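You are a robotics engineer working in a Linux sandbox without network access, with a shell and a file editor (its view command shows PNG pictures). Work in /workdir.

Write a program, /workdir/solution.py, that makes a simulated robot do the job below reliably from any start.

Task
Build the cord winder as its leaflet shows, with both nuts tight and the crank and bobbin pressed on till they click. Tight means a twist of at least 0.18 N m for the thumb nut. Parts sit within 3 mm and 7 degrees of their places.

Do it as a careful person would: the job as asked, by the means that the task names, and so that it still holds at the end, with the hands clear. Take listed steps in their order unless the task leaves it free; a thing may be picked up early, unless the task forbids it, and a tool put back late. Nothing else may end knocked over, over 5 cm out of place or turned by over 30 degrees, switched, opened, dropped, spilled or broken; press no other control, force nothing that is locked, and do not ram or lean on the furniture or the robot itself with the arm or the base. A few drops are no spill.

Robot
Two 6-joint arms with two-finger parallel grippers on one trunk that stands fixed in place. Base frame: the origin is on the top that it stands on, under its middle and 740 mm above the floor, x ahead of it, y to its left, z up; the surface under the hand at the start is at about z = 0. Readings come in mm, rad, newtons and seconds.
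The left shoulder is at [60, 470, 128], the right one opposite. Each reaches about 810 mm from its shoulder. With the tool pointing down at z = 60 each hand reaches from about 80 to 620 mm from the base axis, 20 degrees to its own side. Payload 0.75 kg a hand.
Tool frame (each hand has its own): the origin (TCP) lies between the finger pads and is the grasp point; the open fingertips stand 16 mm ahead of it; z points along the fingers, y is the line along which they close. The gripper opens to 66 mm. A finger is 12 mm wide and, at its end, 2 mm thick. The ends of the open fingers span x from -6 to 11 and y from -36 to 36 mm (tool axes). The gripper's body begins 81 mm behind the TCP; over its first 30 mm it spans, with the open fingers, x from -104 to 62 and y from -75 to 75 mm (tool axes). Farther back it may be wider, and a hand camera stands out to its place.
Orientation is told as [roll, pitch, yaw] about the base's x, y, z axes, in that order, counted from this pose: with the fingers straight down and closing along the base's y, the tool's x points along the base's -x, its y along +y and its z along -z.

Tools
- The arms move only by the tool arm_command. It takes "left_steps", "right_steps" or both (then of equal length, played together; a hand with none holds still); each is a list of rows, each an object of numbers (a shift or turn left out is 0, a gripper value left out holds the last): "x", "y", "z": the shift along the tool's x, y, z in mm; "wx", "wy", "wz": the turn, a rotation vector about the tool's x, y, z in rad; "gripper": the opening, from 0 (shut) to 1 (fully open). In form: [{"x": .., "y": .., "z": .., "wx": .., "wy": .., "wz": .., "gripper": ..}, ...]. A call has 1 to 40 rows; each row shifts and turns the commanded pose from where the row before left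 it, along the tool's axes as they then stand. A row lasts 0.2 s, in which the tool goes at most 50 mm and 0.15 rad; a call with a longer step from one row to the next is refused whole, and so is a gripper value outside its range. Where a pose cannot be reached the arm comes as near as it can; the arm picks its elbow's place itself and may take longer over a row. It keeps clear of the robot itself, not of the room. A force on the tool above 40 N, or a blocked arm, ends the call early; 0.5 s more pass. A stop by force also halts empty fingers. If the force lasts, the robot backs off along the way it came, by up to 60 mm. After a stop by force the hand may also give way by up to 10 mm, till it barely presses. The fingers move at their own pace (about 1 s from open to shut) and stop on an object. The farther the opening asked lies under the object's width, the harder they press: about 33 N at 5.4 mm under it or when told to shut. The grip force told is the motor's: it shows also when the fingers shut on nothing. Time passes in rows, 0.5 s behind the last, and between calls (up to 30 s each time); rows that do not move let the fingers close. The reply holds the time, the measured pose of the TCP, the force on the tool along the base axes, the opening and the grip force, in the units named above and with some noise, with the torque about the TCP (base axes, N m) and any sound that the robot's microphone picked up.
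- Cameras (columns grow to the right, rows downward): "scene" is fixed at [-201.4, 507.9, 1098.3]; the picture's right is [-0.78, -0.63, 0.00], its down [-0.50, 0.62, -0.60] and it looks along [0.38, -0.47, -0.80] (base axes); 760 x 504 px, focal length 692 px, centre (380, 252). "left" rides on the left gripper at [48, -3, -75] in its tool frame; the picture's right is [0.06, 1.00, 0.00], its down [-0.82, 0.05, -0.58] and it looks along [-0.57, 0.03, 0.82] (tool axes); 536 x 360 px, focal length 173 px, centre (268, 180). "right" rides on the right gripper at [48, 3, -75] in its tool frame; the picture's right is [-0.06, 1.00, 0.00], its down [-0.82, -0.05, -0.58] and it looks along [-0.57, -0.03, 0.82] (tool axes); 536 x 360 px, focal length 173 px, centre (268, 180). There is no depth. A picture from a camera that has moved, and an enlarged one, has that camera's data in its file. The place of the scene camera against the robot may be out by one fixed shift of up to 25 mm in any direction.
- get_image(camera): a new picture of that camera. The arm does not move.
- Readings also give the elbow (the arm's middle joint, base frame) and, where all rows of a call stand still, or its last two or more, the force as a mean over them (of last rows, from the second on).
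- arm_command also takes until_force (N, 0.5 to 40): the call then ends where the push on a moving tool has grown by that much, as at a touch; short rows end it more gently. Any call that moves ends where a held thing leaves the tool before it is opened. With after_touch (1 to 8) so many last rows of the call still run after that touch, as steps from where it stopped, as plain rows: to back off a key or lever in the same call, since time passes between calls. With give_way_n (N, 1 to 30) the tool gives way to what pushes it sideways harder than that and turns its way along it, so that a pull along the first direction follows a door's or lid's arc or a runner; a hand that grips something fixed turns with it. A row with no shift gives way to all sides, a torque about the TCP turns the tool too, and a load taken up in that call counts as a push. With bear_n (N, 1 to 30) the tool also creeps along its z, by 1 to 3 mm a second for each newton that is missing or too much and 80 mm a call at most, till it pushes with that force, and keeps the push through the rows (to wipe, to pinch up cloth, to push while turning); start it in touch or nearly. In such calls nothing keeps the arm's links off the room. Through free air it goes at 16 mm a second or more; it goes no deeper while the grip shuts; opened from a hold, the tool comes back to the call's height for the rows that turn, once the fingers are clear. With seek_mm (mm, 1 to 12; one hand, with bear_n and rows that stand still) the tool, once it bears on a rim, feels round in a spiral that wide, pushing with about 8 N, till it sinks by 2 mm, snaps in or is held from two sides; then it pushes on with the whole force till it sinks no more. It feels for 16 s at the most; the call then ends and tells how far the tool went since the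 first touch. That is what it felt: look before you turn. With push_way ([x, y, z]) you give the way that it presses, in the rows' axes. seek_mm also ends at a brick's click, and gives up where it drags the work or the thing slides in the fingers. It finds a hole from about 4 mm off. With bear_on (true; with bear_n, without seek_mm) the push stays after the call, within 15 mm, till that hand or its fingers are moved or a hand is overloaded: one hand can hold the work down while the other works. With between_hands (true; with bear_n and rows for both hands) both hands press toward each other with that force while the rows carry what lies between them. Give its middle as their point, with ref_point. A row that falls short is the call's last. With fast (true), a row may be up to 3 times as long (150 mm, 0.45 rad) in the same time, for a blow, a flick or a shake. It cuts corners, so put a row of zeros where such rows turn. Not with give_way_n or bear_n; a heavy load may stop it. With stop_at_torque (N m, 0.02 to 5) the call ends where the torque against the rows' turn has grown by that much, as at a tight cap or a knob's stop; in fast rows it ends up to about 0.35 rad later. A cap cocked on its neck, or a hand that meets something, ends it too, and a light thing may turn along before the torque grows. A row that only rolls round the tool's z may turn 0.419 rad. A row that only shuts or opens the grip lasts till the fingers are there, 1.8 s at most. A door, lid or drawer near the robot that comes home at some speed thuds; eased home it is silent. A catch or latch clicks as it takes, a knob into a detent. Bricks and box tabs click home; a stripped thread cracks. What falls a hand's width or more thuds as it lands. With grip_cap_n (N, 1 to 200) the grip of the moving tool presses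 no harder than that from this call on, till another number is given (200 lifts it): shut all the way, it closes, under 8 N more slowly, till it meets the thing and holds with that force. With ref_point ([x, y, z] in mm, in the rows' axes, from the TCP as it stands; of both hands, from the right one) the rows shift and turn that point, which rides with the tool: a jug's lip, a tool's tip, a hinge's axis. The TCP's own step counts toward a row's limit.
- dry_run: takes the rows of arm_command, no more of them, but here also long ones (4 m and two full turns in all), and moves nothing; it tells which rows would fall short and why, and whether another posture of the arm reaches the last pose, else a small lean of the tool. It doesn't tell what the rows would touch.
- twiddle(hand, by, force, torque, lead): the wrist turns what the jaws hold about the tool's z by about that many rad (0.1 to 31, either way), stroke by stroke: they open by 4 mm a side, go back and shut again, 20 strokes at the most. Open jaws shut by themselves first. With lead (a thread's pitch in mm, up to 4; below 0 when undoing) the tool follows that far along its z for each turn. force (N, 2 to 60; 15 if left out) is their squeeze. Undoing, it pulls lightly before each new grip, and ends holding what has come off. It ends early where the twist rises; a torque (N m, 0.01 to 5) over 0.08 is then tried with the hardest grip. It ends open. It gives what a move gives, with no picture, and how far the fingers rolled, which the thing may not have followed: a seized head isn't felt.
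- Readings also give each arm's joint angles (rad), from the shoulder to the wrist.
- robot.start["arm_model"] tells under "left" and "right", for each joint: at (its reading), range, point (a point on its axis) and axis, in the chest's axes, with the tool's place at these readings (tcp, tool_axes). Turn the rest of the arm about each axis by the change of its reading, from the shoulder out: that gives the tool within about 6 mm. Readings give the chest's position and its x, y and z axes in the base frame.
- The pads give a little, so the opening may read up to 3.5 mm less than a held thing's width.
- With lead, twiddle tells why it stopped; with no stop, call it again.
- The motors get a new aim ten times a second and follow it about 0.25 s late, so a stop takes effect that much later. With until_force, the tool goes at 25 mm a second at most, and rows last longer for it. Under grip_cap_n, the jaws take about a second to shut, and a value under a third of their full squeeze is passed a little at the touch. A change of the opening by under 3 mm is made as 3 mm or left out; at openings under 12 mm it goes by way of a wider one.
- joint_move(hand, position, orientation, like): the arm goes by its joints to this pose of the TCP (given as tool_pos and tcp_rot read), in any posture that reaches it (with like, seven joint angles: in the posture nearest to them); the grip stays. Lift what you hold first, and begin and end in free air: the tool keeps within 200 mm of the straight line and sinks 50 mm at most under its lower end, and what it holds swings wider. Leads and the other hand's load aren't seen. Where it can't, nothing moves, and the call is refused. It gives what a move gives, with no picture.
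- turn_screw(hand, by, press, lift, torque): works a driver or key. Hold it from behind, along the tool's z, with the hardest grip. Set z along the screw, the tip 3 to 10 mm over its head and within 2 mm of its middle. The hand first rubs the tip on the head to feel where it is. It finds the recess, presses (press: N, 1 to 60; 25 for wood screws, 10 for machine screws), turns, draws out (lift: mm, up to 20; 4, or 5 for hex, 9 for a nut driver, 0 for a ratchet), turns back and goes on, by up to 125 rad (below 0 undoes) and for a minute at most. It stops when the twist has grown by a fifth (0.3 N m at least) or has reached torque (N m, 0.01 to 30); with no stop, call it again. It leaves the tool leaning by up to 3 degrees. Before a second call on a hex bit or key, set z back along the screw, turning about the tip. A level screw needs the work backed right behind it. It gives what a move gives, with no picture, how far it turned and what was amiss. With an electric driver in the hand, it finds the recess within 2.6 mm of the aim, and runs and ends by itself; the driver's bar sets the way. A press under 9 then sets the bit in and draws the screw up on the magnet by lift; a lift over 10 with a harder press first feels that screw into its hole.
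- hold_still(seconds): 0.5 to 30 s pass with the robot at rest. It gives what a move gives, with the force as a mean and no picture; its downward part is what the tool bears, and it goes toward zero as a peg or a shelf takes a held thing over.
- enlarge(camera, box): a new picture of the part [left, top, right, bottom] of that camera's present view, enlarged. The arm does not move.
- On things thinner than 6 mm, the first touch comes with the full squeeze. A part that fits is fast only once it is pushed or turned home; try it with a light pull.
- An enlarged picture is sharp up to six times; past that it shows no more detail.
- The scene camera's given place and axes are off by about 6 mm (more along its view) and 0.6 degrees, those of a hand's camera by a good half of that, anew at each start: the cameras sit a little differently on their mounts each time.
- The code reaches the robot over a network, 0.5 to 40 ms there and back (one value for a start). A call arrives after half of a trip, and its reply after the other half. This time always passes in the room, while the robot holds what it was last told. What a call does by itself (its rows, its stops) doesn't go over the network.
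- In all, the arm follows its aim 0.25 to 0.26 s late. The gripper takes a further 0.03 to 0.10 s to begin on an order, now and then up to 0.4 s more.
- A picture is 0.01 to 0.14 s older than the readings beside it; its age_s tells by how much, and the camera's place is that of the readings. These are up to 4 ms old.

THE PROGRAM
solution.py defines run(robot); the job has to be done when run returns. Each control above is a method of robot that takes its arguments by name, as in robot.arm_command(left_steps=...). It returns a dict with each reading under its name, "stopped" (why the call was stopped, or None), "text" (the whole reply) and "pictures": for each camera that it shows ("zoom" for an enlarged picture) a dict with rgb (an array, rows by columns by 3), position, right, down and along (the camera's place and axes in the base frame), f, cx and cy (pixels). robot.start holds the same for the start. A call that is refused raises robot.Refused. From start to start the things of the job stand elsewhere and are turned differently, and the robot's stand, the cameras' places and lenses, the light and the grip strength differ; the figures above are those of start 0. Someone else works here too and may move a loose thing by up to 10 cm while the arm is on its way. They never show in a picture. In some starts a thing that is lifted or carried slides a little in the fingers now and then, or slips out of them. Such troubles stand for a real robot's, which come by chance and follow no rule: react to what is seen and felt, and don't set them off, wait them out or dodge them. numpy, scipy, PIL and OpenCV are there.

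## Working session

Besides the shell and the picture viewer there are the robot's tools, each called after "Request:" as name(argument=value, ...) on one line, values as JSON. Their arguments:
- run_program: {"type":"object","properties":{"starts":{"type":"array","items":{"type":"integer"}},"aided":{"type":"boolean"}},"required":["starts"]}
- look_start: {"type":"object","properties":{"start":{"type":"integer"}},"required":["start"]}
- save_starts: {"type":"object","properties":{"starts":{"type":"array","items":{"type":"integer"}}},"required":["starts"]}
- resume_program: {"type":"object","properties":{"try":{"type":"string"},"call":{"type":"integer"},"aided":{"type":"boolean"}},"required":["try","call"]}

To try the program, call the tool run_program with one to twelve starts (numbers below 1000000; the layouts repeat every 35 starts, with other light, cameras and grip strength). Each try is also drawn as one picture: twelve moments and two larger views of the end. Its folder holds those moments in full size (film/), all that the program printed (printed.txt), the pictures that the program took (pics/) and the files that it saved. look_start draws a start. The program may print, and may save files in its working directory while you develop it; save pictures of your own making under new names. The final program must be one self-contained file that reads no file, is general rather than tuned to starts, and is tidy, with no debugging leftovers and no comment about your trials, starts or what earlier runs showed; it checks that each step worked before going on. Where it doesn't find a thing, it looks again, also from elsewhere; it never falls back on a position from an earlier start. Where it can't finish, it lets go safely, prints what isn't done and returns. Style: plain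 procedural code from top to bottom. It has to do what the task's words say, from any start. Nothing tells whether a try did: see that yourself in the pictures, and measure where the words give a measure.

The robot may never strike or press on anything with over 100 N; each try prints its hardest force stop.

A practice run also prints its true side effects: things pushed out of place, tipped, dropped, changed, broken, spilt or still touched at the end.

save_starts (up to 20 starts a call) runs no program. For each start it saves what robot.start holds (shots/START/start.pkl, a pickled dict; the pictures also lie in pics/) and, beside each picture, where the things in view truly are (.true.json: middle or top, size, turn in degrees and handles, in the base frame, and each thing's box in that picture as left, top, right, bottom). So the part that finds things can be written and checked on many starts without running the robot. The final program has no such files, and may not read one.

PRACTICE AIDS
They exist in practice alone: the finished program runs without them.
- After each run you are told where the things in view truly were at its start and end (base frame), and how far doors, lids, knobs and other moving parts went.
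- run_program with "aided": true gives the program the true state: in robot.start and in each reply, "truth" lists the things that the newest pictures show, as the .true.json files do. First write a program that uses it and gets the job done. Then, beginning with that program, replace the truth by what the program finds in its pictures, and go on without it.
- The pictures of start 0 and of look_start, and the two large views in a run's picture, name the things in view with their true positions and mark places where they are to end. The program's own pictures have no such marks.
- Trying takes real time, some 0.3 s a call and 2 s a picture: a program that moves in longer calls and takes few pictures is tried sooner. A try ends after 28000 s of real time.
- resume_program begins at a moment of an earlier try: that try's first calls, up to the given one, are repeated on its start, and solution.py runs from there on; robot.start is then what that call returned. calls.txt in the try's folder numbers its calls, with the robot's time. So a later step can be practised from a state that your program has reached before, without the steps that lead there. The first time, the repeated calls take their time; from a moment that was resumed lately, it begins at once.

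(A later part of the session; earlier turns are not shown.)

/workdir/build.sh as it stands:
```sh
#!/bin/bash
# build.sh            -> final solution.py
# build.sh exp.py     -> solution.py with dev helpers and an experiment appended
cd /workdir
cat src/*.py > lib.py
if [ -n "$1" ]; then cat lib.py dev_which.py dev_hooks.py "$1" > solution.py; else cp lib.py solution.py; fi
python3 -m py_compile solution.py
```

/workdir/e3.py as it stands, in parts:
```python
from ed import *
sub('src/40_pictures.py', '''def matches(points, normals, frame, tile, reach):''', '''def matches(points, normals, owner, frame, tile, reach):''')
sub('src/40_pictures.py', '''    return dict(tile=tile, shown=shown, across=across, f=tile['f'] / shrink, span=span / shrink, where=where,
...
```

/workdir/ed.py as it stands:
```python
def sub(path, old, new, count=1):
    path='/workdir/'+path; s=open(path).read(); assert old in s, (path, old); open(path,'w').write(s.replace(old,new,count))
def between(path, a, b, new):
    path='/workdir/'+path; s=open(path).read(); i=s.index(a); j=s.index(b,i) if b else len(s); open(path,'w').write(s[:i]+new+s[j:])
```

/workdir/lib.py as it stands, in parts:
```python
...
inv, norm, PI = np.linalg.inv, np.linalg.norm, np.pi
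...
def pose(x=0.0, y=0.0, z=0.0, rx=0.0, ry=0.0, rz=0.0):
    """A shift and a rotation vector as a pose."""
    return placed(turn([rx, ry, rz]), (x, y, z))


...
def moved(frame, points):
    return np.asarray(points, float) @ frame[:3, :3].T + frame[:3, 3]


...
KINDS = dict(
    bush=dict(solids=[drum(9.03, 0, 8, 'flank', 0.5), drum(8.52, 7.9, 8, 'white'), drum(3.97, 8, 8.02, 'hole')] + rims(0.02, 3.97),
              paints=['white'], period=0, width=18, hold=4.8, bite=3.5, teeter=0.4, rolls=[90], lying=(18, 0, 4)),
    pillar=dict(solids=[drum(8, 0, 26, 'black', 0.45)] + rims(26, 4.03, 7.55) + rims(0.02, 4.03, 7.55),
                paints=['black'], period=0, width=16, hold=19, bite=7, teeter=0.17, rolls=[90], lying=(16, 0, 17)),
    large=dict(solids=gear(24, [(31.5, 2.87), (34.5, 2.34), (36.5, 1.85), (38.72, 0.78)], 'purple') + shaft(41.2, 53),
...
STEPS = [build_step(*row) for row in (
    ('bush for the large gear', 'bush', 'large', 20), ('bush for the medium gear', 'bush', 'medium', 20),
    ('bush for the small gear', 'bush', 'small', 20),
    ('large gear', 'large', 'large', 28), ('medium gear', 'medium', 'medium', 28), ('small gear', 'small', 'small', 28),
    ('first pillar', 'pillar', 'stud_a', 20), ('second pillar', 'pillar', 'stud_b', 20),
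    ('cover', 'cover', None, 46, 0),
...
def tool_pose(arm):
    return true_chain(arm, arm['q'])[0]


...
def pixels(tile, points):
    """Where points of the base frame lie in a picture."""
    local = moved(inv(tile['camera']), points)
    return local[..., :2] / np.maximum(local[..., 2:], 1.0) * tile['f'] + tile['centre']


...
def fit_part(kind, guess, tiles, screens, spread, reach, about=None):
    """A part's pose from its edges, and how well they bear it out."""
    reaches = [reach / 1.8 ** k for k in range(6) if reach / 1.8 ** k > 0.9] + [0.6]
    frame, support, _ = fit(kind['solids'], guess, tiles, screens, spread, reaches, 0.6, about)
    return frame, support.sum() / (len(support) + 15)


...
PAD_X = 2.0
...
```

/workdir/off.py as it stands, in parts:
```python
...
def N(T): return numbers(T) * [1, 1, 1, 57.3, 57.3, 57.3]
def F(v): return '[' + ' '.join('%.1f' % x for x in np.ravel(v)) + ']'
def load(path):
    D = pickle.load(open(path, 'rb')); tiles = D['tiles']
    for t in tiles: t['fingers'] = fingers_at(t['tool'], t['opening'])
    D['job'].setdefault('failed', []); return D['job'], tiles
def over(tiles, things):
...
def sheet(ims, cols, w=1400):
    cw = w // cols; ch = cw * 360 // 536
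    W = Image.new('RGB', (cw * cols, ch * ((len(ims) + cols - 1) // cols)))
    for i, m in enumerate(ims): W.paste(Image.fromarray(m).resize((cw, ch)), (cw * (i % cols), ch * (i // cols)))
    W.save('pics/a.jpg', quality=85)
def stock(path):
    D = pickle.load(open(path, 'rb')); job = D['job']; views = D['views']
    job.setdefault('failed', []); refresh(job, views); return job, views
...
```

```bash
cd /workdir; for s in 1 2 4 7 12 16; do echo "== $s"; grep -E "GOT|LOST|SEATED|mishap|DROP|!!" runs/044_start$s/log.txt | cut -c1-130 | grep -v "^.*!! " | awk '{$1="";print}' | tr '\n' ';' | cut -c1-1700; echo; done
```

```text
== 1
 GOT mishaps 0; DROP [-12.3 -69.4 105.0 0.0 0.0 -7.5]; SEATED [-0.2 -0.3 0.5 -0.1 -0.1 0.0]; GOT mishaps 0; DROP [-35.9 46.4 105.0 0.0 0.0 -9.4]; mishap RuntimeError('the fingers do not get down round the cover'); mishap RuntimeError('the cover catches on its way down'); GOT mishaps 2; DROP [-11.5 20.4 105.0 0.0 0.0 13.5]; mishap RuntimeError('the fingers have missed the cover'); mishap RuntimeError('the fingers have missed the cover'); mishap RuntimeError('the cover catches on its way down'); GOT mishaps 3; DROP [-3.9 -16.1 105.0 0.0 0.0 10.5]; SEATED [0.1 -0.2 0.2 0.0 -0.1 -0.1]; GOT mishaps 0; DROP [-20.2 -23.9 105.0 0.0 0.0 -17.1]; SEATED [-0.2 -0.1 -0.1 0.1 0.1 0.0]; GOT mishaps 0; DROP [-30.8 -60.9 105.0 0.0 0.0 6.2]; SEATED [-1.0 0.3 0.2 0.1 0.4 -0.0]; GOT mishaps 0; DROP [-44.8 -53.0 105.0 0.0 0.0 5.4]; GOT mishaps 0;

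== 2
 GOT mishaps 0; DROP [-16.0 -68.9 105.0 0.0 0.0 -10.5]; mishap RuntimeError('the fingers have missed the cover'); GOT mishaps 1; DROP [-13.9 63.3 105.0 0.0 0.0 1.4]; SEATED [1.3 0.1 -0.1 -0.1 -0.3 0.1]; GOT mishaps 0; DROP [-26.6 69.7 105.0 0.0 0.0 6.9]; SEATED [-0.2 0.2 -0.2 -0.1 0.3 -0.1]; GOT mishaps 0; DROP [-10.5 35.5 105.0 0.0 0.0 16.4]; SEATED [0.6 0.1 0.3 -0.1 -0.2 -0.1]; GOT mishaps 0; DROP [-14.0 -71.2 105.0 0.0 0.0 16.2]; GOT mishaps 0; DROP [-34.1 -65.8 105.0 0.0 0.0 6.5]; GOT mishaps 0; DROP [-10.0 24.6 105.0 0.0 0.0 7.5]; mishap RuntimeError('the fingers have missed the cover'); mishap RuntimeError('the fingers have missed the cover'); GOT mishaps 2;

== 4
 GOT mishaps 0; DROP [-43.6 23.2 105.0 0.0 0.0 6.3]; SEATED [0.8 0.3 0.4 0.1 -0.3 -0.0]; GOT mishaps 0; DROP [-1.9 9.3 105.0 0.0 0.0 -2.7]; SEATED [-0.0 0.2 0.5 0.1 -0.2 -0.1]; GOT mishaps 0; DROP [-6.6 13.8 105.0 0.0 0.0 -4.6]; mishap RuntimeError('the right arm was stopped in row 5 (right hand): the held thing left the tool; the commanded pose is; mishap RuntimeError('the right arm was stopped in row 4 (right hand): the held thing left the tool; the commanded pose i; mishap RuntimeError('the cover catches on its way down'); mishap LinAlgError('SVD did not converge'); LOST mishaps 4;

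== 7
 GOT mishaps 0; DROP [-18.4 -31.4 105.0 0.0 0.0 6.3]; GOT mishaps 0; DROP [-40.0 54.0 105.0 0.0 0.0 5.0]; mishap RuntimeError('the cover catches on its way down'); SEATED [-0.8 -0.1 -0.0 -0.0 0.1 -0.0]; GOT mishaps 1; DROP [-20.6 72.4 105.0 0.0 0.0 17.1]; GOT mishaps 0; DROP [-47.5 -15.1 105.0 0.0 0.0 -10.5]; GOT mishaps 0; DROP [-47.0 7.6 105.0 0.0 0.0 11.9]; mishap RuntimeError('the right arm was stopped in row 4 (right hand): the held thing left the tool; the commanded pose i; mishap RuntimeError('the right arm was stopped in row 6 (right hand): the held thing left the tool; the commanded pose i; mishap RuntimeError('the fingers have missed the cover'); SEATED [0.1 -0.2 0.0 0.1 -0.0 0.1]; GOT mishaps 3; DROP [-36.5 20.5 105.0 0.0 0.0 -5.5]; GOT mishaps 0; DROP [-30.7 -39.6 105.0 0.0 0.0 -0.7]; SEATED [-0.1 0.2 0.4 -0.2 0.2 -0.1]; GOT mishaps 0;

== 12
 GOT mishaps 0; DROP [0.8 -31.6 105.0 0.0 0.0 1.8]; SEATED [-0.0 -0.3 0.2 0.1 -0.1 0.2]; GOT mishaps 0; DROP [-26.3 68.5 105.0 0.0 0.0 -16.9]; mishap RuntimeError('the fingers have missed the cover'); mishap RuntimeError('the cover is not between the fingers'); mishap RuntimeError('the cover does not sit in the fingers as it should'); GOT mishaps 3; DROP [-11.9 -3.3 105.0 0.0 0.0 4.4]; GOT mishaps 0; DROP [-30.4 -10.0 105.0 0.0 0.0 -16.4]; GOT mishaps 0; DROP [-44.0 -0.4 105.0 0.0 0.0 -13.8]; mishap RuntimeError('the cover catches on its way down'); GOT mishaps 1; DROP [-4.8 3.7 105.0 0.0 0.0 -3.7]; GOT mishaps 0; DROP [-32.2 33.9 105.0 0.0 0.0 -11.5]; mishap RuntimeError('the cover does not sit in the fingers as it should'); GOT mishaps 1;

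== 16
 mishap RuntimeError('the small does not sit in the fingers as it should'); GOT mishaps 0; DROP [-33.8 -44.7 105.0 0.0 0.0 7.6]; mishap RuntimeError('the fingers have missed the cover'); SEATED [-0.3 -0.0 0.3 0.0 0.2 -0.0]; GOT mishaps 1; DROP [-45.4 23.8 105.0 0.0 0.0 -2.5]; mishap RuntimeError('the cover catches on its way down'); GOT mishaps 1; DROP [0.5 9.2 105.0 0.0 0.0 -3.8]; SEATED [-0.3 0.5 1.4 0.2 0.3 -0.1]; GOT mishaps 0; DROP [-4.3 44.6 105.0 0.0 0.0 6.9]; SEATED [-0.8 0.3 0.1 0.3 0.3 -0.1]; GOT mishaps 0; DROP [-34.8 30.7 105.0 0.0 0.0 -4.2]; GOT mishaps 0; DROP [-20.1 -38.4 105.0 0.0 0.0 -8.7]; GOT mishaps 0; DROP [-28.6 -16.3 105.0 0.0 0.0 -11.0]; mishap RuntimeError('the fingers have missed the cover'); mishap RuntimeError('the fingers have missed the cover'); mishap RuntimeError('the fingers have missed the cover'); SEATED [-0.9 0.1 0.4 0.1 0.3 0.1]; GOT mishaps 3;
```

```bash
cd /workdir && awk '/DROP/{n++} n>=3' runs/044_start4/log.txt | cut -c1-170 | grep -v "^  \|^Trace\|^numpy" | head -90
```

```text
898/1273 DROP [-6.6 13.8 105.0 0.0 0.0 -4.6]
898/1273 checkpoint 898
913/1293   seek [285.1 -50.5 -92.9]
919/1299   base True 0.80/0.54 d [0.3 -0.1 -0.0]
923/1300  on_pin None sup 0.24 d [-1.0 -0.5 2.9 -0.9 0.9 0.1]
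972/1348 stock 48s spool[475.2 -326.3]1.68 nut[408.8 -265.9]1.67 crank[378.0 187.0]1.64* nut[175.6 -189.2]1.58 cover[373.5 -48.8]1.54 guide[446.9 61.7]1.46
972/1348    TRUE ([371.0, -51.0, 18.0], -123.0, 168, [0.0, 35.0], 'base', [283.0, -52.0, 33.0], -93.0) SEEN [('[373.5 -48.8 17.6]', '[-6.5 87.7 14.7 -11.8 -3.2 -29.9]', '
972/1348 choose cover [373.5 -48.8 17.6] score 1.54 right lean 12 direct 0s
978/1390  find ('[0.1 0.4 -0.5]', 'sup 0.67 score 1.57')
986/1403   poise miss 0.68 calls 2
989/1406   dip left -1.3 calls 3 force [-2.8 -3.9 1.2] off [0.0 1.0
990/1407   shut to 39.2 force 31.8
991/1409    >> arm_command stopped in row 5 (right hand): the held thing left the tool; the commanded pose is now the measured one | left [279.5, 397.2, 201.5] [-0.014, 0
991/1409 !! drive the right arm was stopped in row 5 (right hand): the held thing left the tool; the commanded pose is now the measured one
991/1409 mishap RuntimeError('the right arm was stopped in row 5 (right hand): the held thing left the tool; the commanded pose is now the measured one')
991/1409 checkpoint 991
1006/1425   seek [284.7 -50.5 -93.0]
1012/1431   base True 0.78/0.58 d [-0.1 0.2 0.1]
1016/1433  on_pin None sup 0.21 d [0.1 -0.8 -3.0 2.4 0.6 -0.3]
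1059/1475 stock 25s spool[475.0 -325.9]1.68 nut[408.7 -265.9]1.64 nut[175.0 -189.6]1.61 crank[377.0 186.3]1.58* guide[446.4 61.1]1.57 cover[367.1 -46.3]1.55 bobbin[70.6 -
1059/1475    TRUE ([364.0, -48.0, 19.0], -125.0, 168, [0.0, 38.0], 'base', [283.0, -52.0, 33.0], -93.0) SEEN [('[367.1 -46.3 19.0]', '[-8.3 81.2 16.0 -11.5 -3.7 -32.0]', 
1059/1475 choose cover [367.1 -46.3 19.0] score 1.55 right lean 12 direct 0s
1065/1513  find ('[-0.4 0.6 -0.3]', 'sup 0.67 score 1.57')
1072/1523   poise miss 0.51 calls 1
1073/1524   dip left -1.3 calls 1 force [-6.5 -6.5 0.8] off [0.1 -0.1 
1074/1525   shut to 39.2 force 31.4
1080/1530   load sup 0.76 d [-1.0 1.8 0.5 0.1 0.9 -0.2] held [-20.1 -0.0 21.4] open 39.2
1086/1536   base True 0.84/0.54 d [0.2 -0.1 -0.1]
1090/1538   load sup 0.77 d [0.0 -0.0 -0.1 -0.2 0.0 0.0] held [-20.1 -0.0 21.5] open 39.2
1094/1539   pin sup 0.36 d [-0.5 -0.1 -0.4 0.1 -0.1 -0.1]
1100/1545   load sup 0.76 d [0.0 0.0 -0.0 -0.0 0.0 -0.0] held [-20.1 -0.0 21.5] open 39.2
1103/1552    >> arm_command stopped in row 4 (right hand): the held thing left the tool; the commanded pose is now the measured one | left [278.7, 396.7, 199.8] [-0.014, 
1103/1552 !! drive the right arm was stopped in row 4 (right hand): the held thing left the tool; the commanded pose is now the measured one
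1103/1552 mishap RuntimeError('the right arm was stopped in row 4 (right hand): the held thing left the tool; the commanded pose is now the measured one')
1103/1552 checkpoint 1103
1117/1567   seek [285.3 -50.8 -93.0]
1123/1573   base True 0.84/0.53 d [-0.1 -0.8 0.1]
1127/1574  on_pin [-0.2 0.8 8.7 -1.8 -5.0 0.6] sup 0.79 d [0.8 0.1 -3.3 -4.9 2.1 0.6]
1134/1583   poise miss 0.43 calls 1
1136/1585   dip left -0.1 calls 2 force [-3.6 -6.8 0.3] off [-0.2 -0.3 
1137/1586   shut to 39.2 force 31.8
1145/1601 !! lower the cover catches on its way down
1145/1601 mishap RuntimeError('the cover catches on its way down')
1145/1601 checkpoint 1145
1158/1619 !! fit Traceback (most recent call last):

1158/1619 mishap LinAlgError('SVD did not converge')
1158/1619 LOST mishaps 4
1170/1633 !! fit Traceback (most recent call last):
```

```bash
cd /workdir && ls runs/044_start4/err_*; cat > t55.py <<'E'
from off import *
import warnings; warnings.simplefilter('error')
job,tiles=load('runs/044_start4/err_1158_1.pkl')
arm=job['arms']['right']; load_=arm['load']; tool=tiles[0]['tool']; pivot=tool@pose(PAD_X,0,10)
print(F(N(load_['pose'])))
sheet(over(tiles,[(KINDS['cover']['solids'],tool@load_['pose'])]),3)
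for reach, swings in (2.5, [0]), (7, [0]), (7, np.arange(-1.5, 1.6, 0.15)):
    for swing in swings:
        f,s=fit_part(KINDS['cover'], pivot @ pose(ry=swing) @ inv(pivot) @ tool @ load_['pose'], tiles, [], np.array((2, 0.4, 2, 0.01, 0.06, 0.02)) * reach / 2.5, reach, pivot)
        print(reach,'%.2f %.2f'%(swing,s),end='; ')
E
python3 t55.py 2>&1 | tail -12
```

```text
runs/044_start4/err_1103_0.pkl
runs/044_start4/err_1103_1.pkl
runs/044_start4/err_1145_0.pkl
runs/044_start4/err_1145_1.pkl
runs/044_start4/err_1158_0.pkl
runs/044_start4/err_1158_1.pkl
runs/044_start4/err_1170_0.pkl
runs/044_start4/err_1170_1.pkl
runs/044_start4/err_991_0.pkl
runs/044_start4/err_991_1.pkl
  File "/workdir/lib.py", line 1159, in fit_part
    frame, support, _ = fit(kind['solids'], guess, tiles, screens, spread, reaches, 0.6, about)
                        ~~~^^^^^^^^^^^^^^^^^^^^^^^^^^^^^^^^^^^^^^^^^^^^^^^^^^^^^^^^^^^^^^^^^^^^
  File "/workdir/lib.py", line 761, in fit
    found = [match for match in (matches(*outlines[tile['camera'].tobytes()], frame, tile, reach) for tile in tiles) if match]
                                ^^^^^^^^^^^^^^^^^^^^^^^^^^^^^^^^^^^^^^^^^^^^^^^^^^^^^^^^^^^^^^^^^^^^^^^^^^^^^^^^^^^^
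  File "/workdir/lib.py", line 761, in <genexpr>
    found = [match for match in (matches(*outlines[tile['camera'].tobytes()], frame, tile, reach) for tile in tiles) if match]
                                 ~~~~~~~^^^^^^^^^^^^^^^^^^^^^^^^^^^^^^^^^^^^^^^^^^^^^^^^^^^^^^^^^
  File "/workdir/lib.py", line 726, in matches
    across /= norm(across, axis=1)[:, None]
RuntimeWarning: invalid value encountered in divide
```

View /workdir/pics/a.jpg

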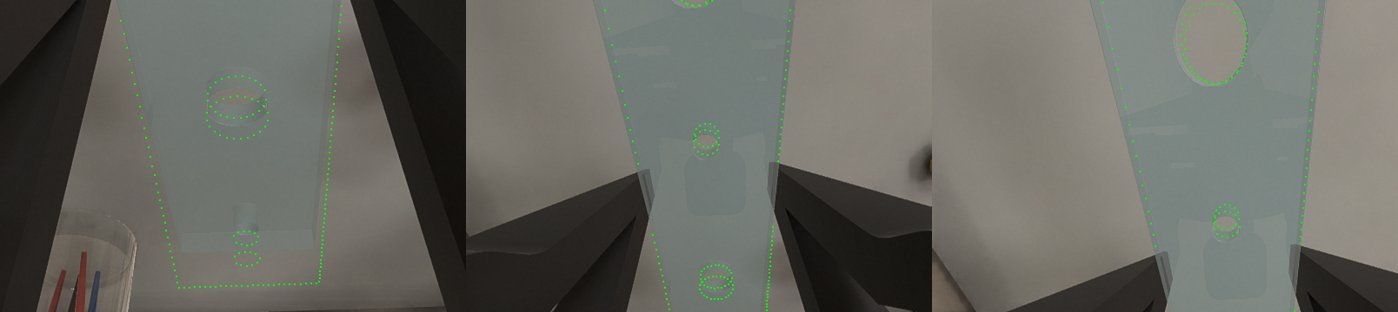

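```bash
cd /workdir && python3 - <<'E'
from ed import *
sub('src/40_pictures.py', "across /= norm(across, axis=1)[:, None]\n", "across /= norm(across, axis=1)[:, None] + 1e-12\n")
E
./build.sh; python3 t55.py 2>&1 | tail -3 | cut -c1-400; for s in 1 7 12 16; do echo "== $s"; grep -B9 "!! lower the cover catches" runs/044_start$s/log.txt | cut -c1-150 | grep -v "checkpoint\|   base"; done
```

```text
ResourceWarning: unclosed file <_io.BufferedReader name='runs/044_start4/err_1158_1.pkl'>
[2.2 -0.0 11.9 180.0 -0.0 -0.1]
2.5 0.00 0.40; 7 0.00 0.40; 7 -1.50 0.15; 7 -1.35 0.08; 7 -1.20 0.10; 7 -1.05 0.11; 7 -0.90 0.09; 7 -0.75 0.11; 7 -0.60 0.31; 7 -0.45 0.33; 7 -0.30 0.40; 7 -0.15 0.40; 7 -0.00 0.40; 7 0.15 0.70; 7 0.30 0.70; 7 0.45 0.30; 7 0.60 0.31; 7 0.75 0.28; 7 0.90 0.17; 7 1.05 0.21; 7 1.20 0.17; 7 1.35 0.15; 7 1.50 0.13; 
== 1
972/1453   dip left 12.7 calls 2 force [-4.3 9.4 3.8] off [-0.6 0.3
984/1460   load sup 0.75 d [0.0 0.0 -0.1 0.3 0.0 0.0] held [-14.2 -0.1 22.3] open 39.0
988/1461   pin sup 0.39 d [0.8 0.1 -0.8 0.1 -0.1 -0.1]
994/1467   load sup 0.72 d [0.0 0.0 0.0 0.0 -0.1 0.0] held [-14.2 -0.1 22.3] open 39.0
995/1470   poise miss 0.32 calls 1
1000/1474   dip left -2.1 calls 5 force [-4.2 8.4 -0.5] off [1.0 -0.9 
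1004/1475   load sup 0.68 d [0.0 0.0 0.0 -0.1 -0.0 0.0] held [-14.2 -0.1 22.2] open 39.0
1004/1475   entered cover left off [0.9 -0.7 1.0 -1.1] tilt 1.1
1012/1490 !! lower the cover catches on its way down
--
1437/2135   load sup 0.75 d [0.7 0.7 0.6 -0.3 -2.8 1.2] held [-18.6 0.5 7.4] open 39.1
1447/2142   load sup 0.76 d [0.0 0.1 -0.1 -0.1 -0.2 -0.0] held [-18.5 0.6 7.5] open 39.1
1451/2143   pin sup 0.34 d [-0.2 0.1 -0.1 0.1 -0.1 0.0]
1457/2149   load sup 0.76 d [-0.0 -0.0 -0.0 0.0 -0.1 -0.0] held [-18.5 0.5 7.5] open 39.1
1463/2166   poise miss 0.74 calls 6
1466/2168   dip left 0.2 calls 3 force [-0.9 -2.7 1.4] off [0.0 -0.6
1470/2169   load sup 0.75 d [-0.0 0.1 0.1 0.1 0.0 -0.1] held [-18.4 0.5 7.5] open 39.1
1470/2169   entered cover right off [0.1 -0.5 0.1 -0.8] tilt 1.0
1479/2186 !! lower the cover catches on its way down
== 7
735/1011   load sup 0.72 d [0.4 0.7 2.7 -0.1 1.0 -0.8] held [-77.3 -1.0 18.1] open 38.9
745/1018   load sup 0.77 d [0.0 -0.0 -0.1 -0.1 -0.0 -0.0] held [-77.3 -1.1 18.2] open 38.9
749/1019   pin sup 0.59 d [0.1 0.3 -0.1 0.3 -0.1 0.2]
755/1024   load sup 0.77 d [-0.0 0.0 -0.1 -0.0 0.0 0.0] held [-77.3 -1.0 18.3] open 38.9
759/1035   poise miss 0.56 calls 4
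764/1040   dip left 0.5 calls 5 force [-2.3 -4.7 1.0] off [0.6 0.6 
768/1041   load sup 0.71 d [-0.1 -0.0 -0.1 -0.1 -0.1 0.0] held [-77.3 -0.9 18.4] open 38.9
768/1041   entered cover right off [0.7 0.8 0.6 0.7] tilt 1.4
776/1056 !! lower the cover catches on its way down
== 12
1537/2349   load sup 0.77 d [0.6 -0.3 -0.0 0.3 -0.2 -1.1] held [-16.3 -0.5 16.0] open 39.5
1547/2356   load sup 0.75 d [-0.0 0.0 -0.0 -0.0 -0.2 0.0] held [-16.4 -0.5 16.0] open 39.5
1551/2357   pin sup 0.58 d [-0.1 0.0 0.4 0.1 -0.1 0.4]
1557/2362   load sup 0.77 d [-0.0 -0.0 0.0 -0.0 0.0 0.0] held [-16.4 -0.5 16.0] open 39.5
1563/2379   poise miss 0.31 calls 6
1568/2383   dip left 0.1 calls 5 force [-1.8 -4.5 1.3] off [0.8 1.0
1572/2384   load sup 0.70 d [0.0 0.1 0.0 0.1 0.0 0.0] held [-16.4 -0.5 15.9] open 39.5
1572/2384   entered cover right off [0.8 0.4 0.7 1.6] tilt 1.5
1580/2399 !! lower the cover catches on its way down
== 16
1042/1436   load sup 0.74 d [0.3 -0.2 -0.1 0.0 -0.2 -0.0] held [-54.9 -0.3 29.5] open 39.2
1052/1443   load sup 0.77 d [0.0 -0.0 -0.1 -0.1 -0.1 -0.0] held [-54.9 -0.3 29.5] open 39.2
1056/1444   pin sup 0.46 d [0.1 -0.0 -0.3 0.0 -0.2 0.1]
1062/1450   load sup 0.76 d [-0.0 -0.0 -0.1 -0.0 -0.0 -0.0] held [-54.9 -0.3 29.6] open 39.2
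1068/1466   poise miss 0.61 calls 6
1074/1472   dip left -0.3 calls 6 force [-1.3 -2.3 0.9] off [0.1 0.7 
1078/1473   load sup 0.70 d [-0.0 0.0 0.8 0.7 0.1 0.0] held [-55.0 -0.3 28.8] open 39.2
1078/1473   entered cover right off [0.1 0.4 0.1 1.1] tilt 1.2
1086/1487 !! lower the cover catches on its way down
```

```bash
cd /workdir && for d in runs/0[34]*; do a=$(grep -c "entered cover" $d/log.txt 2>/dev/null); b=$(grep -c "!! lower the cover" $d/log.txt 2>/dev/null); [ "${a:-0}" -gt 0 ] && echo -n "${d#runs/}:$a/$b "; done; echo; grep -h -A1 "entered cover" runs/03[3-6]*/log.txt runs/041*/log.txt | grep lowered | cut -c1-90 | awk '{print $4,$6}' | tr '\n' ';'; echo; grep -h -A1 "entered cover" runs/04[234]*/log.txt | grep lowered | cut -c1-90 | awk '{print $4,$6}' | tr '\n' ';'
```

```text
030_start1:1/0 030_start3:1/0 030_start4:1/0 033_start0:1/1 033_start1:1/0 033_start5:1/0 033_start6:1/0 033_start7:1/0 033_start8:1/0 034_start10:1/0 034_start11:1/0 034_start13:1/0 034_start8:1/0 034_start9:1/0 035_start10:1/0 035_start11:1/0 035_start12:1/0 035_start14:1/1 035_start15:1/0 035_start16:1/0 036_start17:1/0 036_start19:1/0 036_start2:1/1 036_start4:1/0 042_start37:1/0 042_start42:1/0 042_start53:1/0 043_start1:2/1 043_start12:1/0 043_start16:2/0 043_start2:3/0 043_start4:2/0 043_start7:3/1 044_start1:6/2 044_start12:2/1 044_start16:5/1 044_start2:3/0 044_start4:2/1 044_start7:4/1 
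-0.1 2;0.4 2;0.7 6;0.3 2;0.3 2;1.2 3;-0.0 2;0.6 3;0.4 1;0.5 2;0.2 2;0.2 2;0.4 2;0.3 3;1.1 3;0.9 3;0.4 2;0.0 2;
0.2 2;0.8 3;0.8 5;0.7 2;1.6 5;0.2 2;0.8 2;0.4 3;1.6 2;0.3 2;2.1 2;0.7 2;0.4 2;1.0 2;0.6 2;0.4 2;0.1 2;0.8 3;0.4 1;0.7 2;1.9 3;0.6 2;0.8 2;0.3 2;0.3 4;0.6 2;1.0 2;0.9 2;0.1 2;0.1 3;0.7 1;
```

```bash
cd /workdir && ls runs/044_start12/err_* runs/044_start16/err_* runs/044_start1/err_*| tr '\n' ' '; cat > t56.py <<'E'
from off import *
for p in ['runs/044_start1/err_1012_1.pkl','runs/044_start1/err_1479_1.pkl','runs/044_start7/err_776_1.pkl','runs/044_start12/err_1580_1.pkl','runs/044_start16/err_1086_1.pkl','runs/044_start4/err_1145_1.pkl']:
    job,tiles=load(p)
    arm=[a for a in job['arms'].values() if a['load']][0]
    f=inv(job['board'])@tool_pose(arm)@arm['load']['pose']
    print(p[5:],F(N(f)),'bores',F(moved(f,STEPS[8]['bores'])),'force',F(arm['force']), 'held', F(N(arm['load']['pose'])))
E
python3 t56.py
```

```text
runs/044_start1/err_1012_0.pkl runs/044_start1/err_1012_1.pkl runs/044_start1/err_1209_0.pkl runs/044_start1/err_1209_1.pkl runs/044_start1/err_1319_0.pkl runs/044_start1/err_1319_1.pkl runs/044_start1/err_1479_0.pkl runs/044_start1/err_1479_1.pkl runs/044_start1/err_848_0.pkl runs/044_start1/err_848_1.pkl runs/044_start12/err_1085_0.pkl runs/044_start12/err_1085_1.pkl runs/044_start12/err_1097_0.pkl runs/044_start12/err_1097_1.pkl runs/044_start12/err_1580_0.pkl runs/044_start12/err_1580_1.pkl runs/044_start12/err_1888_0.pkl runs/044_start12/err_1888_1.pkl runs/044_start12/err_1900_0.pkl runs/044_start12/err_1900_1.pkl runs/044_start12/err_894_0.pkl runs/044_start12/err_894_1.pkl runs/044_start12/err_974_0.pkl runs/044_start12/err_974_1.pkl runs/044_start16/err_1086_0.pkl runs/044_start16/err_1086_1.pkl runs/044_start16/err_1903_0.pkl runs/044_start16/err_1903_1.pkl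 runs/044_start16/err_1988_0.pkl runs/044_start16/err_1988_1.pkl runs/044_start16/err_2077_0.pkl runs/044_start16/err_2077_1.pkl runs/044_start16/err_462_0.pkl runs/044_start16/err_462_1.pkl runs/044_start16/err_473_0.pkl runs/044_start16/err_473_1.pkl runs/044_start16/err_797_0.pkl runs/044_start16/err_797_1.pkl 044_start1/err_1012_1.pkl [-22.2 0.6 50.9 0.2 -0.5 -0.2] bores [-117.2 0.9 50.1 72.8 0.3 51.7] force [-0.1 1.6 9.9] held [-14.2 -0.1 22.2 0.2 -168.1 -0.4]
044_start1/err_1479_1.pkl [-24.3 0.9 48.7 0.4 0.8 -0.1] bores [-119.3 1.0 50.0 70.6 0.8 47.4] force [-3.8 -6.1 5.6] held [-18.4 0.5 7.5 1.9 159.6 -4.0]
044_start7/err_776_1.pkl [-24.3 0.4 51.7 0.3 0.8 -0.2] bores [-119.3 0.7 52.9 70.7 0.1 50.4] force [-4.5 -9.9 6.5] held [-77.3 -0.9 18.4 178.7 1.2 -0.6]
044_start12/err_1580_1.pkl [-23.8 0.5 49.4 0.3 0.6 -0.3] bores [-118.8 0.9 50.4 71.2 -0.0 48.3] force [-2.3 -3.9 12.0] held [-16.4 -0.5 15.9 -179.9 -1.9 -0.0]
044_start16/err_1086_1.pkl [-24.6 0.7 50.5 0.5 0.8 -0.1] bores [-119.6 0.8 51.7 70.4 0.6 49.2] force [-4.6 -7.0 10.2] held [-55.0 -0.3 28.8 -179.1 -0.3 17.1]
044_start4/err_1145_1.pkl [-24.2 1.7 53.6 0.4 0.7 0.3] bores [-119.2 1.1 54.8 70.8 2.3 52.4] force [-5.1 -12.2 3.0] held [2.2 -0.0 11.9 180.0 -0.0 -0.1]
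```

```bash
cd /workdir && for d in 033_start0 035_start14 036_start2; do echo "== $d"; grep -B1 -A12 "!! lower the cover catches" runs/$d/log.txt | cut -c1-130 | grep -v "checkpoint\|   base\|seek"; done
```

```text
== 033_start0
590/819   entered cover right off [-0.1 1.0 -0.0 0.3] tilt 0.9
599/834 !! lower the cover catches on its way down
624/857  on_pin [0.9 -0.6 2.7 0.5 1.7 0.1] sup 0.54 d [0.8 1.0 -7.2 1.6 0.1 -0.3]
632/868   poise miss 1.32 calls 2
634/870   dip left 0.2 calls 2 force [0.4 0.2 3.0] off [-1.5 0.8
635/871   shut to 38.8 force 33.0
636/873   lowered to 0.7 calls 1 force [2.8 3.2 2.0]
644/879  on_pin [1.0 0.1 0.2 -0.1 0.1 -0.3] sup 0.79 d [-0.1 1.0 0.2 -0.1 -0.1 -0.3]
644/879 DONE cover cpu 67
644/879 choose first thumb nut [384.0 -361.1 6.6] score 1.51 right lean -0 direct 1s
== 035_start14
594/838   entered cover right off [0.7 -0.3 0.7 0.1] tilt 1.1
603/854 !! lower the cover catches on its way down
628/876  on_pin [0.5 0.6 2.9 -0.2 1.3 -0.1] sup 0.59 d [1.0 1.1 -7.5 0.5 -1.5 -0.5]
636/888   poise miss 1.11 calls 2
639/890   dip left -2.0 calls 3 force [-1.6 -4.9 0.9] off [-0.1 -0.2
640/892   shut to 39.0 force 33.0
642/894   lowered to 0.5 calls 2 force [-0.2 -1.6 0.5]
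650/901  on_pin [0.5 0.5 0.3 -0.1 -0.0 -0.1] sup 0.80 d [0.1 0.7 0.3 -0.0 -0.1 -0.1]
650/901 DONE cover cpu 102
650/901 choose first thumb nut [433.8 -308.9 6.1] score 1.61 right lean -0 direct 1s
== 036_start2
1348/2033   entered cover right off [0.8 0.3 0.8 0.2] tilt 1.0
1357/2049 !! lower the cover catches on its way down
1382/2072  on_pin [-0.5 -0.5 0.6 -0.3 -0.1 0.0] sup 0.63 d [0.8 1.9 -10.3 2.5 -0.1 -0.3]
1390/2083   poise miss 1.03 calls 2
1391/2084   dip left -0.7 calls 1 force [-3.0 -5.0 1.0] off [-0.5 0.6
1392/2086   shut to 39.1 force 31.2
1392/2086   lowered to 0.5 calls 0 force [-2.4 -3.6 1.1]
1400/2092  on_pin [-0.2 0.4 0.6 -0.1 -0.1 -0.1] sup 0.81 d [-0.4 -0.2 0.6 0.1 -0.1 -0.1]
1400/2092 DONE cover cpu 360
1400/2092 choose first thumb nut [181.8 -108.4 6.1] score 1.58 right lean -0 direct 1s
```

```bash
cd /workdir && python3 - <<'E'
from off import *
import glob
ps=sorted(glob.glob('runs/044_start7/cov_*.pkl'),key=lambda p:int(p.split('_')[-1][:-4]))
ims=[]
for p in ps:
    job,views=stock(p)
    c=job['board'][:3,3]
    tiles=[t for v in views for t in v]
    t=min(tiles,key=lambda t: norm(pixels(t,c+(0,0,40))-(268,180))*0.5+norm(t['camera'][:3,3]-c))
    im=t['rgb'].copy(); cv2.putText(im,p.split('_')[-1],(5,30),0,1,(255,255,0),2); ims.append(im)
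sheet(ims,4)
E
grep -n "DROP\|SEATED\|mishap R" runs/044_start7/log.txt | cut -c1-70
```

```text
162:543/749 DROP [-18.4 -31.4 105.0 0.0 0.0 6.3]
176:641/881 DROP [-40.0 54.0 105.0 0.0 0.0 5.0]
198:776/1056 mishap RuntimeError('the cover catches on its way down')
224:924/1242 SEATED [-0.8 -0.1 -0.0 -0.0 0.1 -0.0]
226:930/1255 DROP [-20.6 72.4 105.0 0.0 0.0 17.1]
240:1022/1390 DROP [-47.5 -15.1 105.0 0.0 0.0 -10.5]
254:1119/1525 DROP [-47.0 7.6 105.0 0.0 0.0 11.9]
268:1209/1651 mishap RuntimeError('the right arm was stopped in row 4 
282:1299/1775 mishap RuntimeError('the right arm was stopped in row 6 
295:1382/1892 mishap RuntimeError('the fingers have missed the cover')
317:1509/2046 SEATED [0.1 -0.2 0.0 0.1 -0.0 0.1]
319:1515/2057 DROP [-36.5 20.5 105.0 0.0 0.0 -5.5]
333:1613/2204 DROP [-30.7 -39.6 105.0 0.0 0.0 -0.7]
361:1768/2383 SEATED [-0.1 0.2 0.4 -0.2 0.2 -0.1]
```

View /workdir/pics/a.jpg

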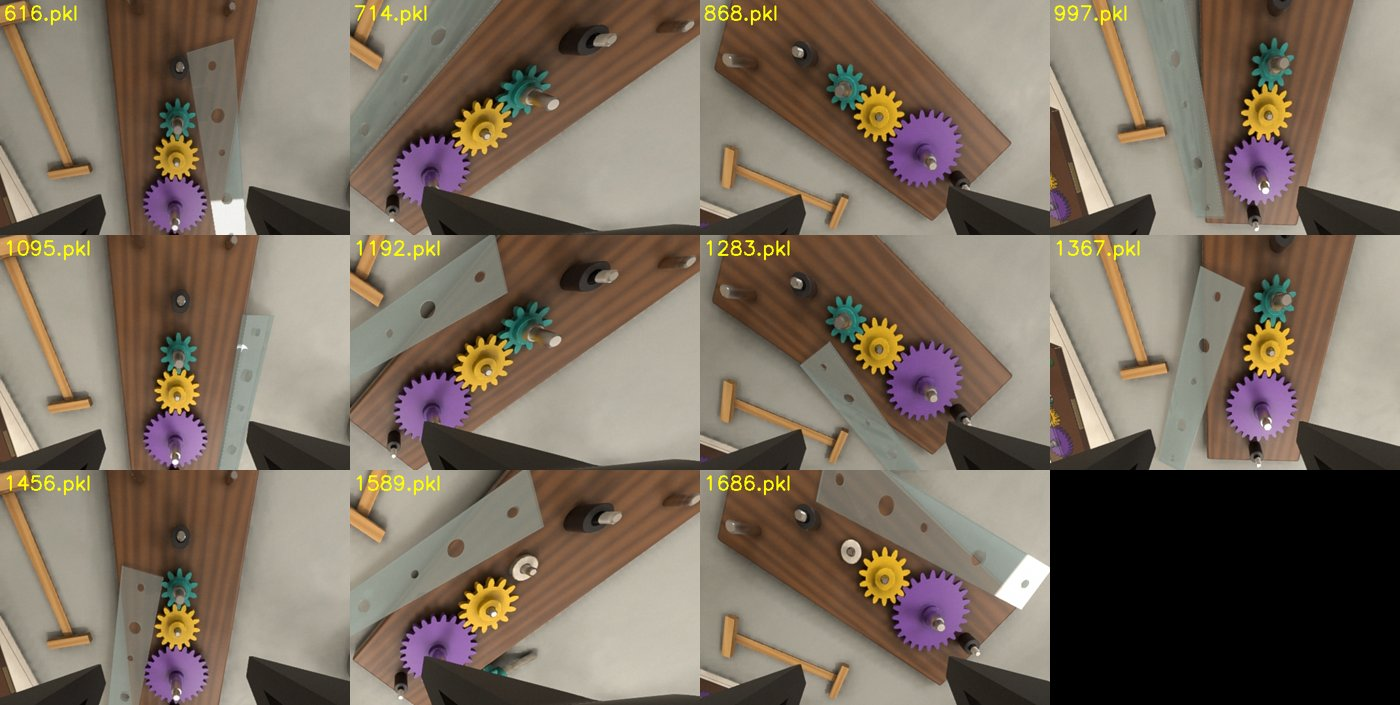

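```bash
cd /workdir && ls runs/044_start7 | grep -E "^v1(4[5-9]|5[0-4])" | tr '\n' ' '; cp $(ls runs/044_start7/v14[5-9]*_pin.jpg | tail -1) pics/a.jpg
```

```text
v1476_load.jpg v1482_board.jpg v1486_load.jpg v1490_pin.jpg v1496_load.jpg v1506_load.jpg v1536_board.jpg v1540_seated.jpg 
```

View /workdir/pics/a.jpg

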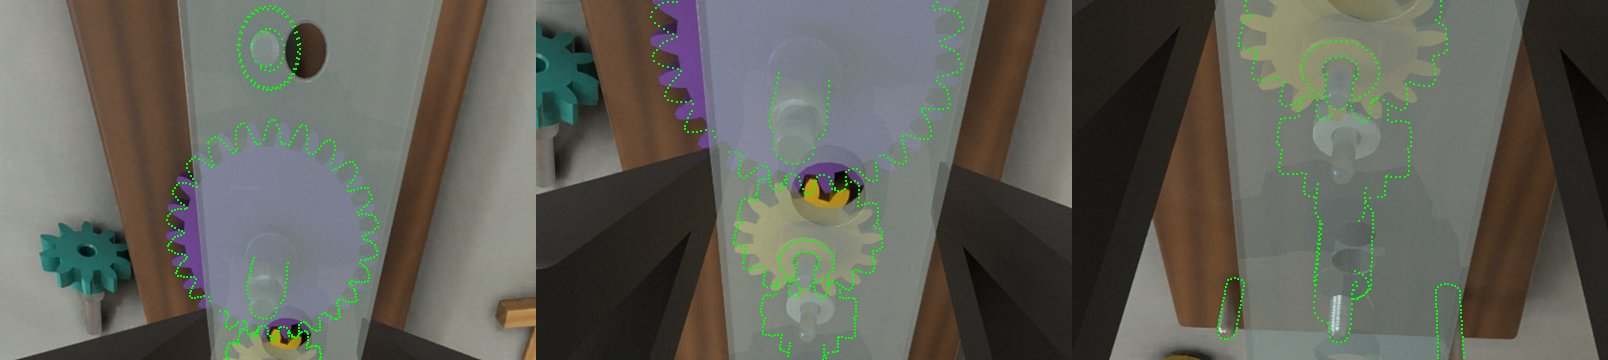

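```bash
cd /workdir && for s in 1 2 4 7 12 16; do awk -v s=$s '/dip left/{d=$0; getline; if ($0 ~ /choose cover/) print s, substr(d,1,60), "|", substr($0,1,70)}' runs/044_start$s/log.txt; done; echo; for s in 1 2 7 12 16; do grep -B7 "!! grip the fingers have missed the cover" runs/044_start$s/log.txt | grep -E "TRUE|shut|dip|choose" | sed -E 's/.*TRUE.*SEEN//' | cut -c1-100 | tr '\n' '|' | sed 's/  */ /g' | cut -c1-900; echo; done
```

```text
1 631/945   dip left 1.4 calls 5 force [-2.8 10.4 8.0] off [-1 | 634/951 choose cover [173.8 -47.3 3.0] score 1.67 right lean -0 direct
1 822/1228   dip left 1.8 calls 4 force [-4.5 6.2 6.7] off [1. | 825/1235 choose cover [390.1 -29.8 3.4] score 1.67 right lean -0 direc
1 1296/1914   dip left 0.6 calls 3 force [0.9 1.1 3.5] off [0. | 1299/1920 choose cover [386.2 -64.3 16.6] score 1.56 right lean 16 dir
1 1401/2079   dip left 0.8 calls 5 force [-4.0 -5.1 4.9] off [ | 1404/2085 choose cover [389.4 -64.7 15.9] score 1.55 right lean 29 dir
1 1672/2481   dip left -0.2 calls 2 force [-1.2 -3.7 1.6] off  | 1675/2487 choose cover [225.9 -58.7 36.0] score 1.58 right lean 41 dir
1 2099/3075   dip left 1.5 calls 5 force [-1.4 6.7 11.7] off [ | 2102/3082 choose cover [177.5 -20.4 2.9] score 1.66 right lean -0 dire
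1 2122/3131   dip left 1.7 calls 4 force [-2.2 9.2 7.9] off [- | 2125/3138 choose cover [166.9 -20.1 2.7] score 1.67 right lean -0 dire
2 806/1170   dip left -1.5 calls 3 force [-0.5 7.0 1.8] off [0 | 809/1177 choose cover [178.7 -86.3 12.3] score 1.55 left lean 40 direc
4 691/998   dip left 1.3 calls 5 force [-6.7 9.0 8.8] off [-0. | 694/1004 choose cover [394.3 -5.6 2.8] score 1.69 right lean -0 direct
12 742/1103   dip left 1.2 calls 4 force [-3.6 -5.2 10.5] off [ | 745/1110 choose cover [164.6 -132.0 2.7] score 1.67 right lean -0 dire
12 1054/1559   dip left 0.3 calls 3 force [0.6 -0.6 5.1] off [0 | 1057/1565 choose cover [380.4 -107.6 3.8] score 1.68 right lean -0 dir
12 1507/2307   dip left 0.5 calls 2 force [0.3 1.4 4.1] off [0. | 1510/2313 choose cover [385.8 -97.7 3.7] score 1.64 right lean -0 dire
12 1848/2802   dip left 0.6 calls 4 force [-4.3 -3.6 4.6] off [ | 1851/2808 choose cover [378.6 -110.2 3.7] score 1.68 right lean -0 dir
16 1013/1398   dip left 0.5 calls 2 force [-4.4 -4.6 2.8] off [ | 1016/1405 choose cover [399.5 -78.0 2.9] score 1.68 right lean 20 dire
16 1279/1765   dip left 1.3 calls 4 force [1.2 -0.6 7.2] off [1 | 1282/1771 choose cover [359.9 -126.8 23.0] score 1.71 right lean -0 di
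16 1300/1810   dip left 0.6 calls 3 force [-1.5 -1.3 3.8] off [ | 1303/1816 choose cover [397.8 -127.5 3.2] score 1.68 right lean -0 dir
16 1501/2098   dip left 0.4 calls 2 force [-0.6 -0.5 3.8] off [ | 1504/2104 choose cover [397.6 -123.5 3.2] score 1.68 right lean 11 dir
16 1765/2469   dip left 1.3 calls 4 force [-1.5 -7.0 7.3] off [ | 1768/2475 choose cover [185.4 -93.6 3.3] score 1.67 right lean -0 dire
16 1783/2511   dip left 1.9 calls 5 force [-1.5 9.3 6.9] off [- | 1786/2517 choose cover [172.2 -94.3 3.3] score 1.67 right lean -0 dire

 [('[365.6 -58.4 17.2]', '[-7.7 82.4 14.3 -16.0 -2.0 -15.6]', '0.61')]|1194/1716 choose cover [365.6 -58.4 17.2] score 1.51 right lean 16 direct 0s|1208/1769 dip left 0.7 calls 1 force [-6.5 -5.8 1.4] off [-1.0 0.4|1209/1770 shut to 0.0 force 22.6|1299/1920 choose cover [386.2 -64.3 16.6] score 1.56 right lean 16 direct 0s|1305/1932 choose cover [368.4 -59.1 15.9] score 1.56 right lean 16 direct 0s|1318/1949 dip left 0.6 calls 1 force [-4.7 -5.0 0.3] off [-0.7 0.0 |1319/1950 shut to 0.0 force 23.9|

 [('[355.2 -101.2 21.6]', '[-17.1 -70.0 18.6 10.3 0.8 -9.7]', '0.63')]|610/842 choose cover [355.2 -101.2 21.6] score 1.53 right lean 14 direct 0s|627/903 dip left 0.6 calls 2 force [-2.3 -2.1 2.9] off [0.2 0.1|628/904 shut to 0.0 force 23.9| [('[212.6 -92.3 21.0]', '[-18.5 71.2 18.1 -10.2 -1.8 -17.5]', '0.70')]|1415/2026 choose cover [212.6 -92.3 21.0] score 1.60 right lean 10 direct 0s|1429/2081 dip left -0.2 calls 1 force [-2.0 -5.7 0.5] off [1.4 -0.1 |1430/2082 shut to 0.0 force 21.8| [('[212.3 -92.0 21.8]', '[-18.3 71.7 18.8 -10.7 -1.5 -16.4]', '0.67')]|1504/2154 choose cover [212.3 -92.0 21.8] score 1.57 right lean 33 direct 0s|1521/2216 dip left -0.7 calls 2 force [-0.3 -2.0 2.1] off [-1.2 -0.8 |1522/2217 shut to 0.0 force 21.5|

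 [('[353.1 -14.1 18.4]', '[-55.5 78.2 15.5 -17.6 -2.5 -19.6]', '0.62')]|1367/1838 choose cover [353.1 -14.1 18.4] score 1.52 right lean 28 direct 0s|1381/1890 dip left -0.2 calls 1 force [-4.2 -3.9 1.1] off [0.2 -0.4 |1382/1892 shut to 0.0 force 23.7|

 [('[346.6 -106.4 18.9]', '[-22.9 73.0 16.1 -21.6 -2.4 -12.2]', '0.62')]|877/1258 choose cover [346.6 -106.4 18.9] score 1.52 right lean 22 direct 0s|893/1316 dip left -1.5 calls 2 force [-5.1 -4.6 2.1] off [-0.4 0.5|894/1318 shut to 0.0 force 23.5|

 [('[212.1 -85.7 18.5]', '[-32.3 -78.4 15.6 15.7 -3.1 21.1]', '0.69')]|781/1054 choose cover [212.1 -85.7 18.5] score 1.59 right lean 16 direct 0s|796/1104 dip left 0.2 calls 2 force [-1.2 -2.6 2.9] off [-0.8 -0.0 |797/1105 shut to 0.0 force 23.9| [('[223.0 -86.5 18.4]', '[-32.8 -67.0 15.6 21.6 -2.2 17.6]', '0.67')]|1888/2625 choose cover [223.0 -86.5 18.4] score 1.57 right lean 22 direct 0s|1902/2679 dip left -1.0 calls 1 force [-1.0 -5.6 1.3] off [0.0 0.8 |1903/2680 shut to 0.0 force 21.9| [('[220.4 -87.4 19.7]', '[-31.3 -69.9 16.9 19.8 -3.0 17.0]', '0.70')]|1971/2744 choose cover [220.4 -87.4 19.7] score 1.60 right lean 32 direct 0s|1987/2800 dip left -0.7 calls 2 force [-0.5 -3.4 1.4] off [-0.5 0.4 |1988/2802 shut to 0.0 force 24.7| [('[220.9 -87.6 20.4]', '[-31.2 -69.2 17.6 20.6 -3.1 17.1]', '0.66')]|2062/2871 choose cover [220.9 -87.6 20.4] score 1.56 left lean 40 direct 0s|2076/29
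```

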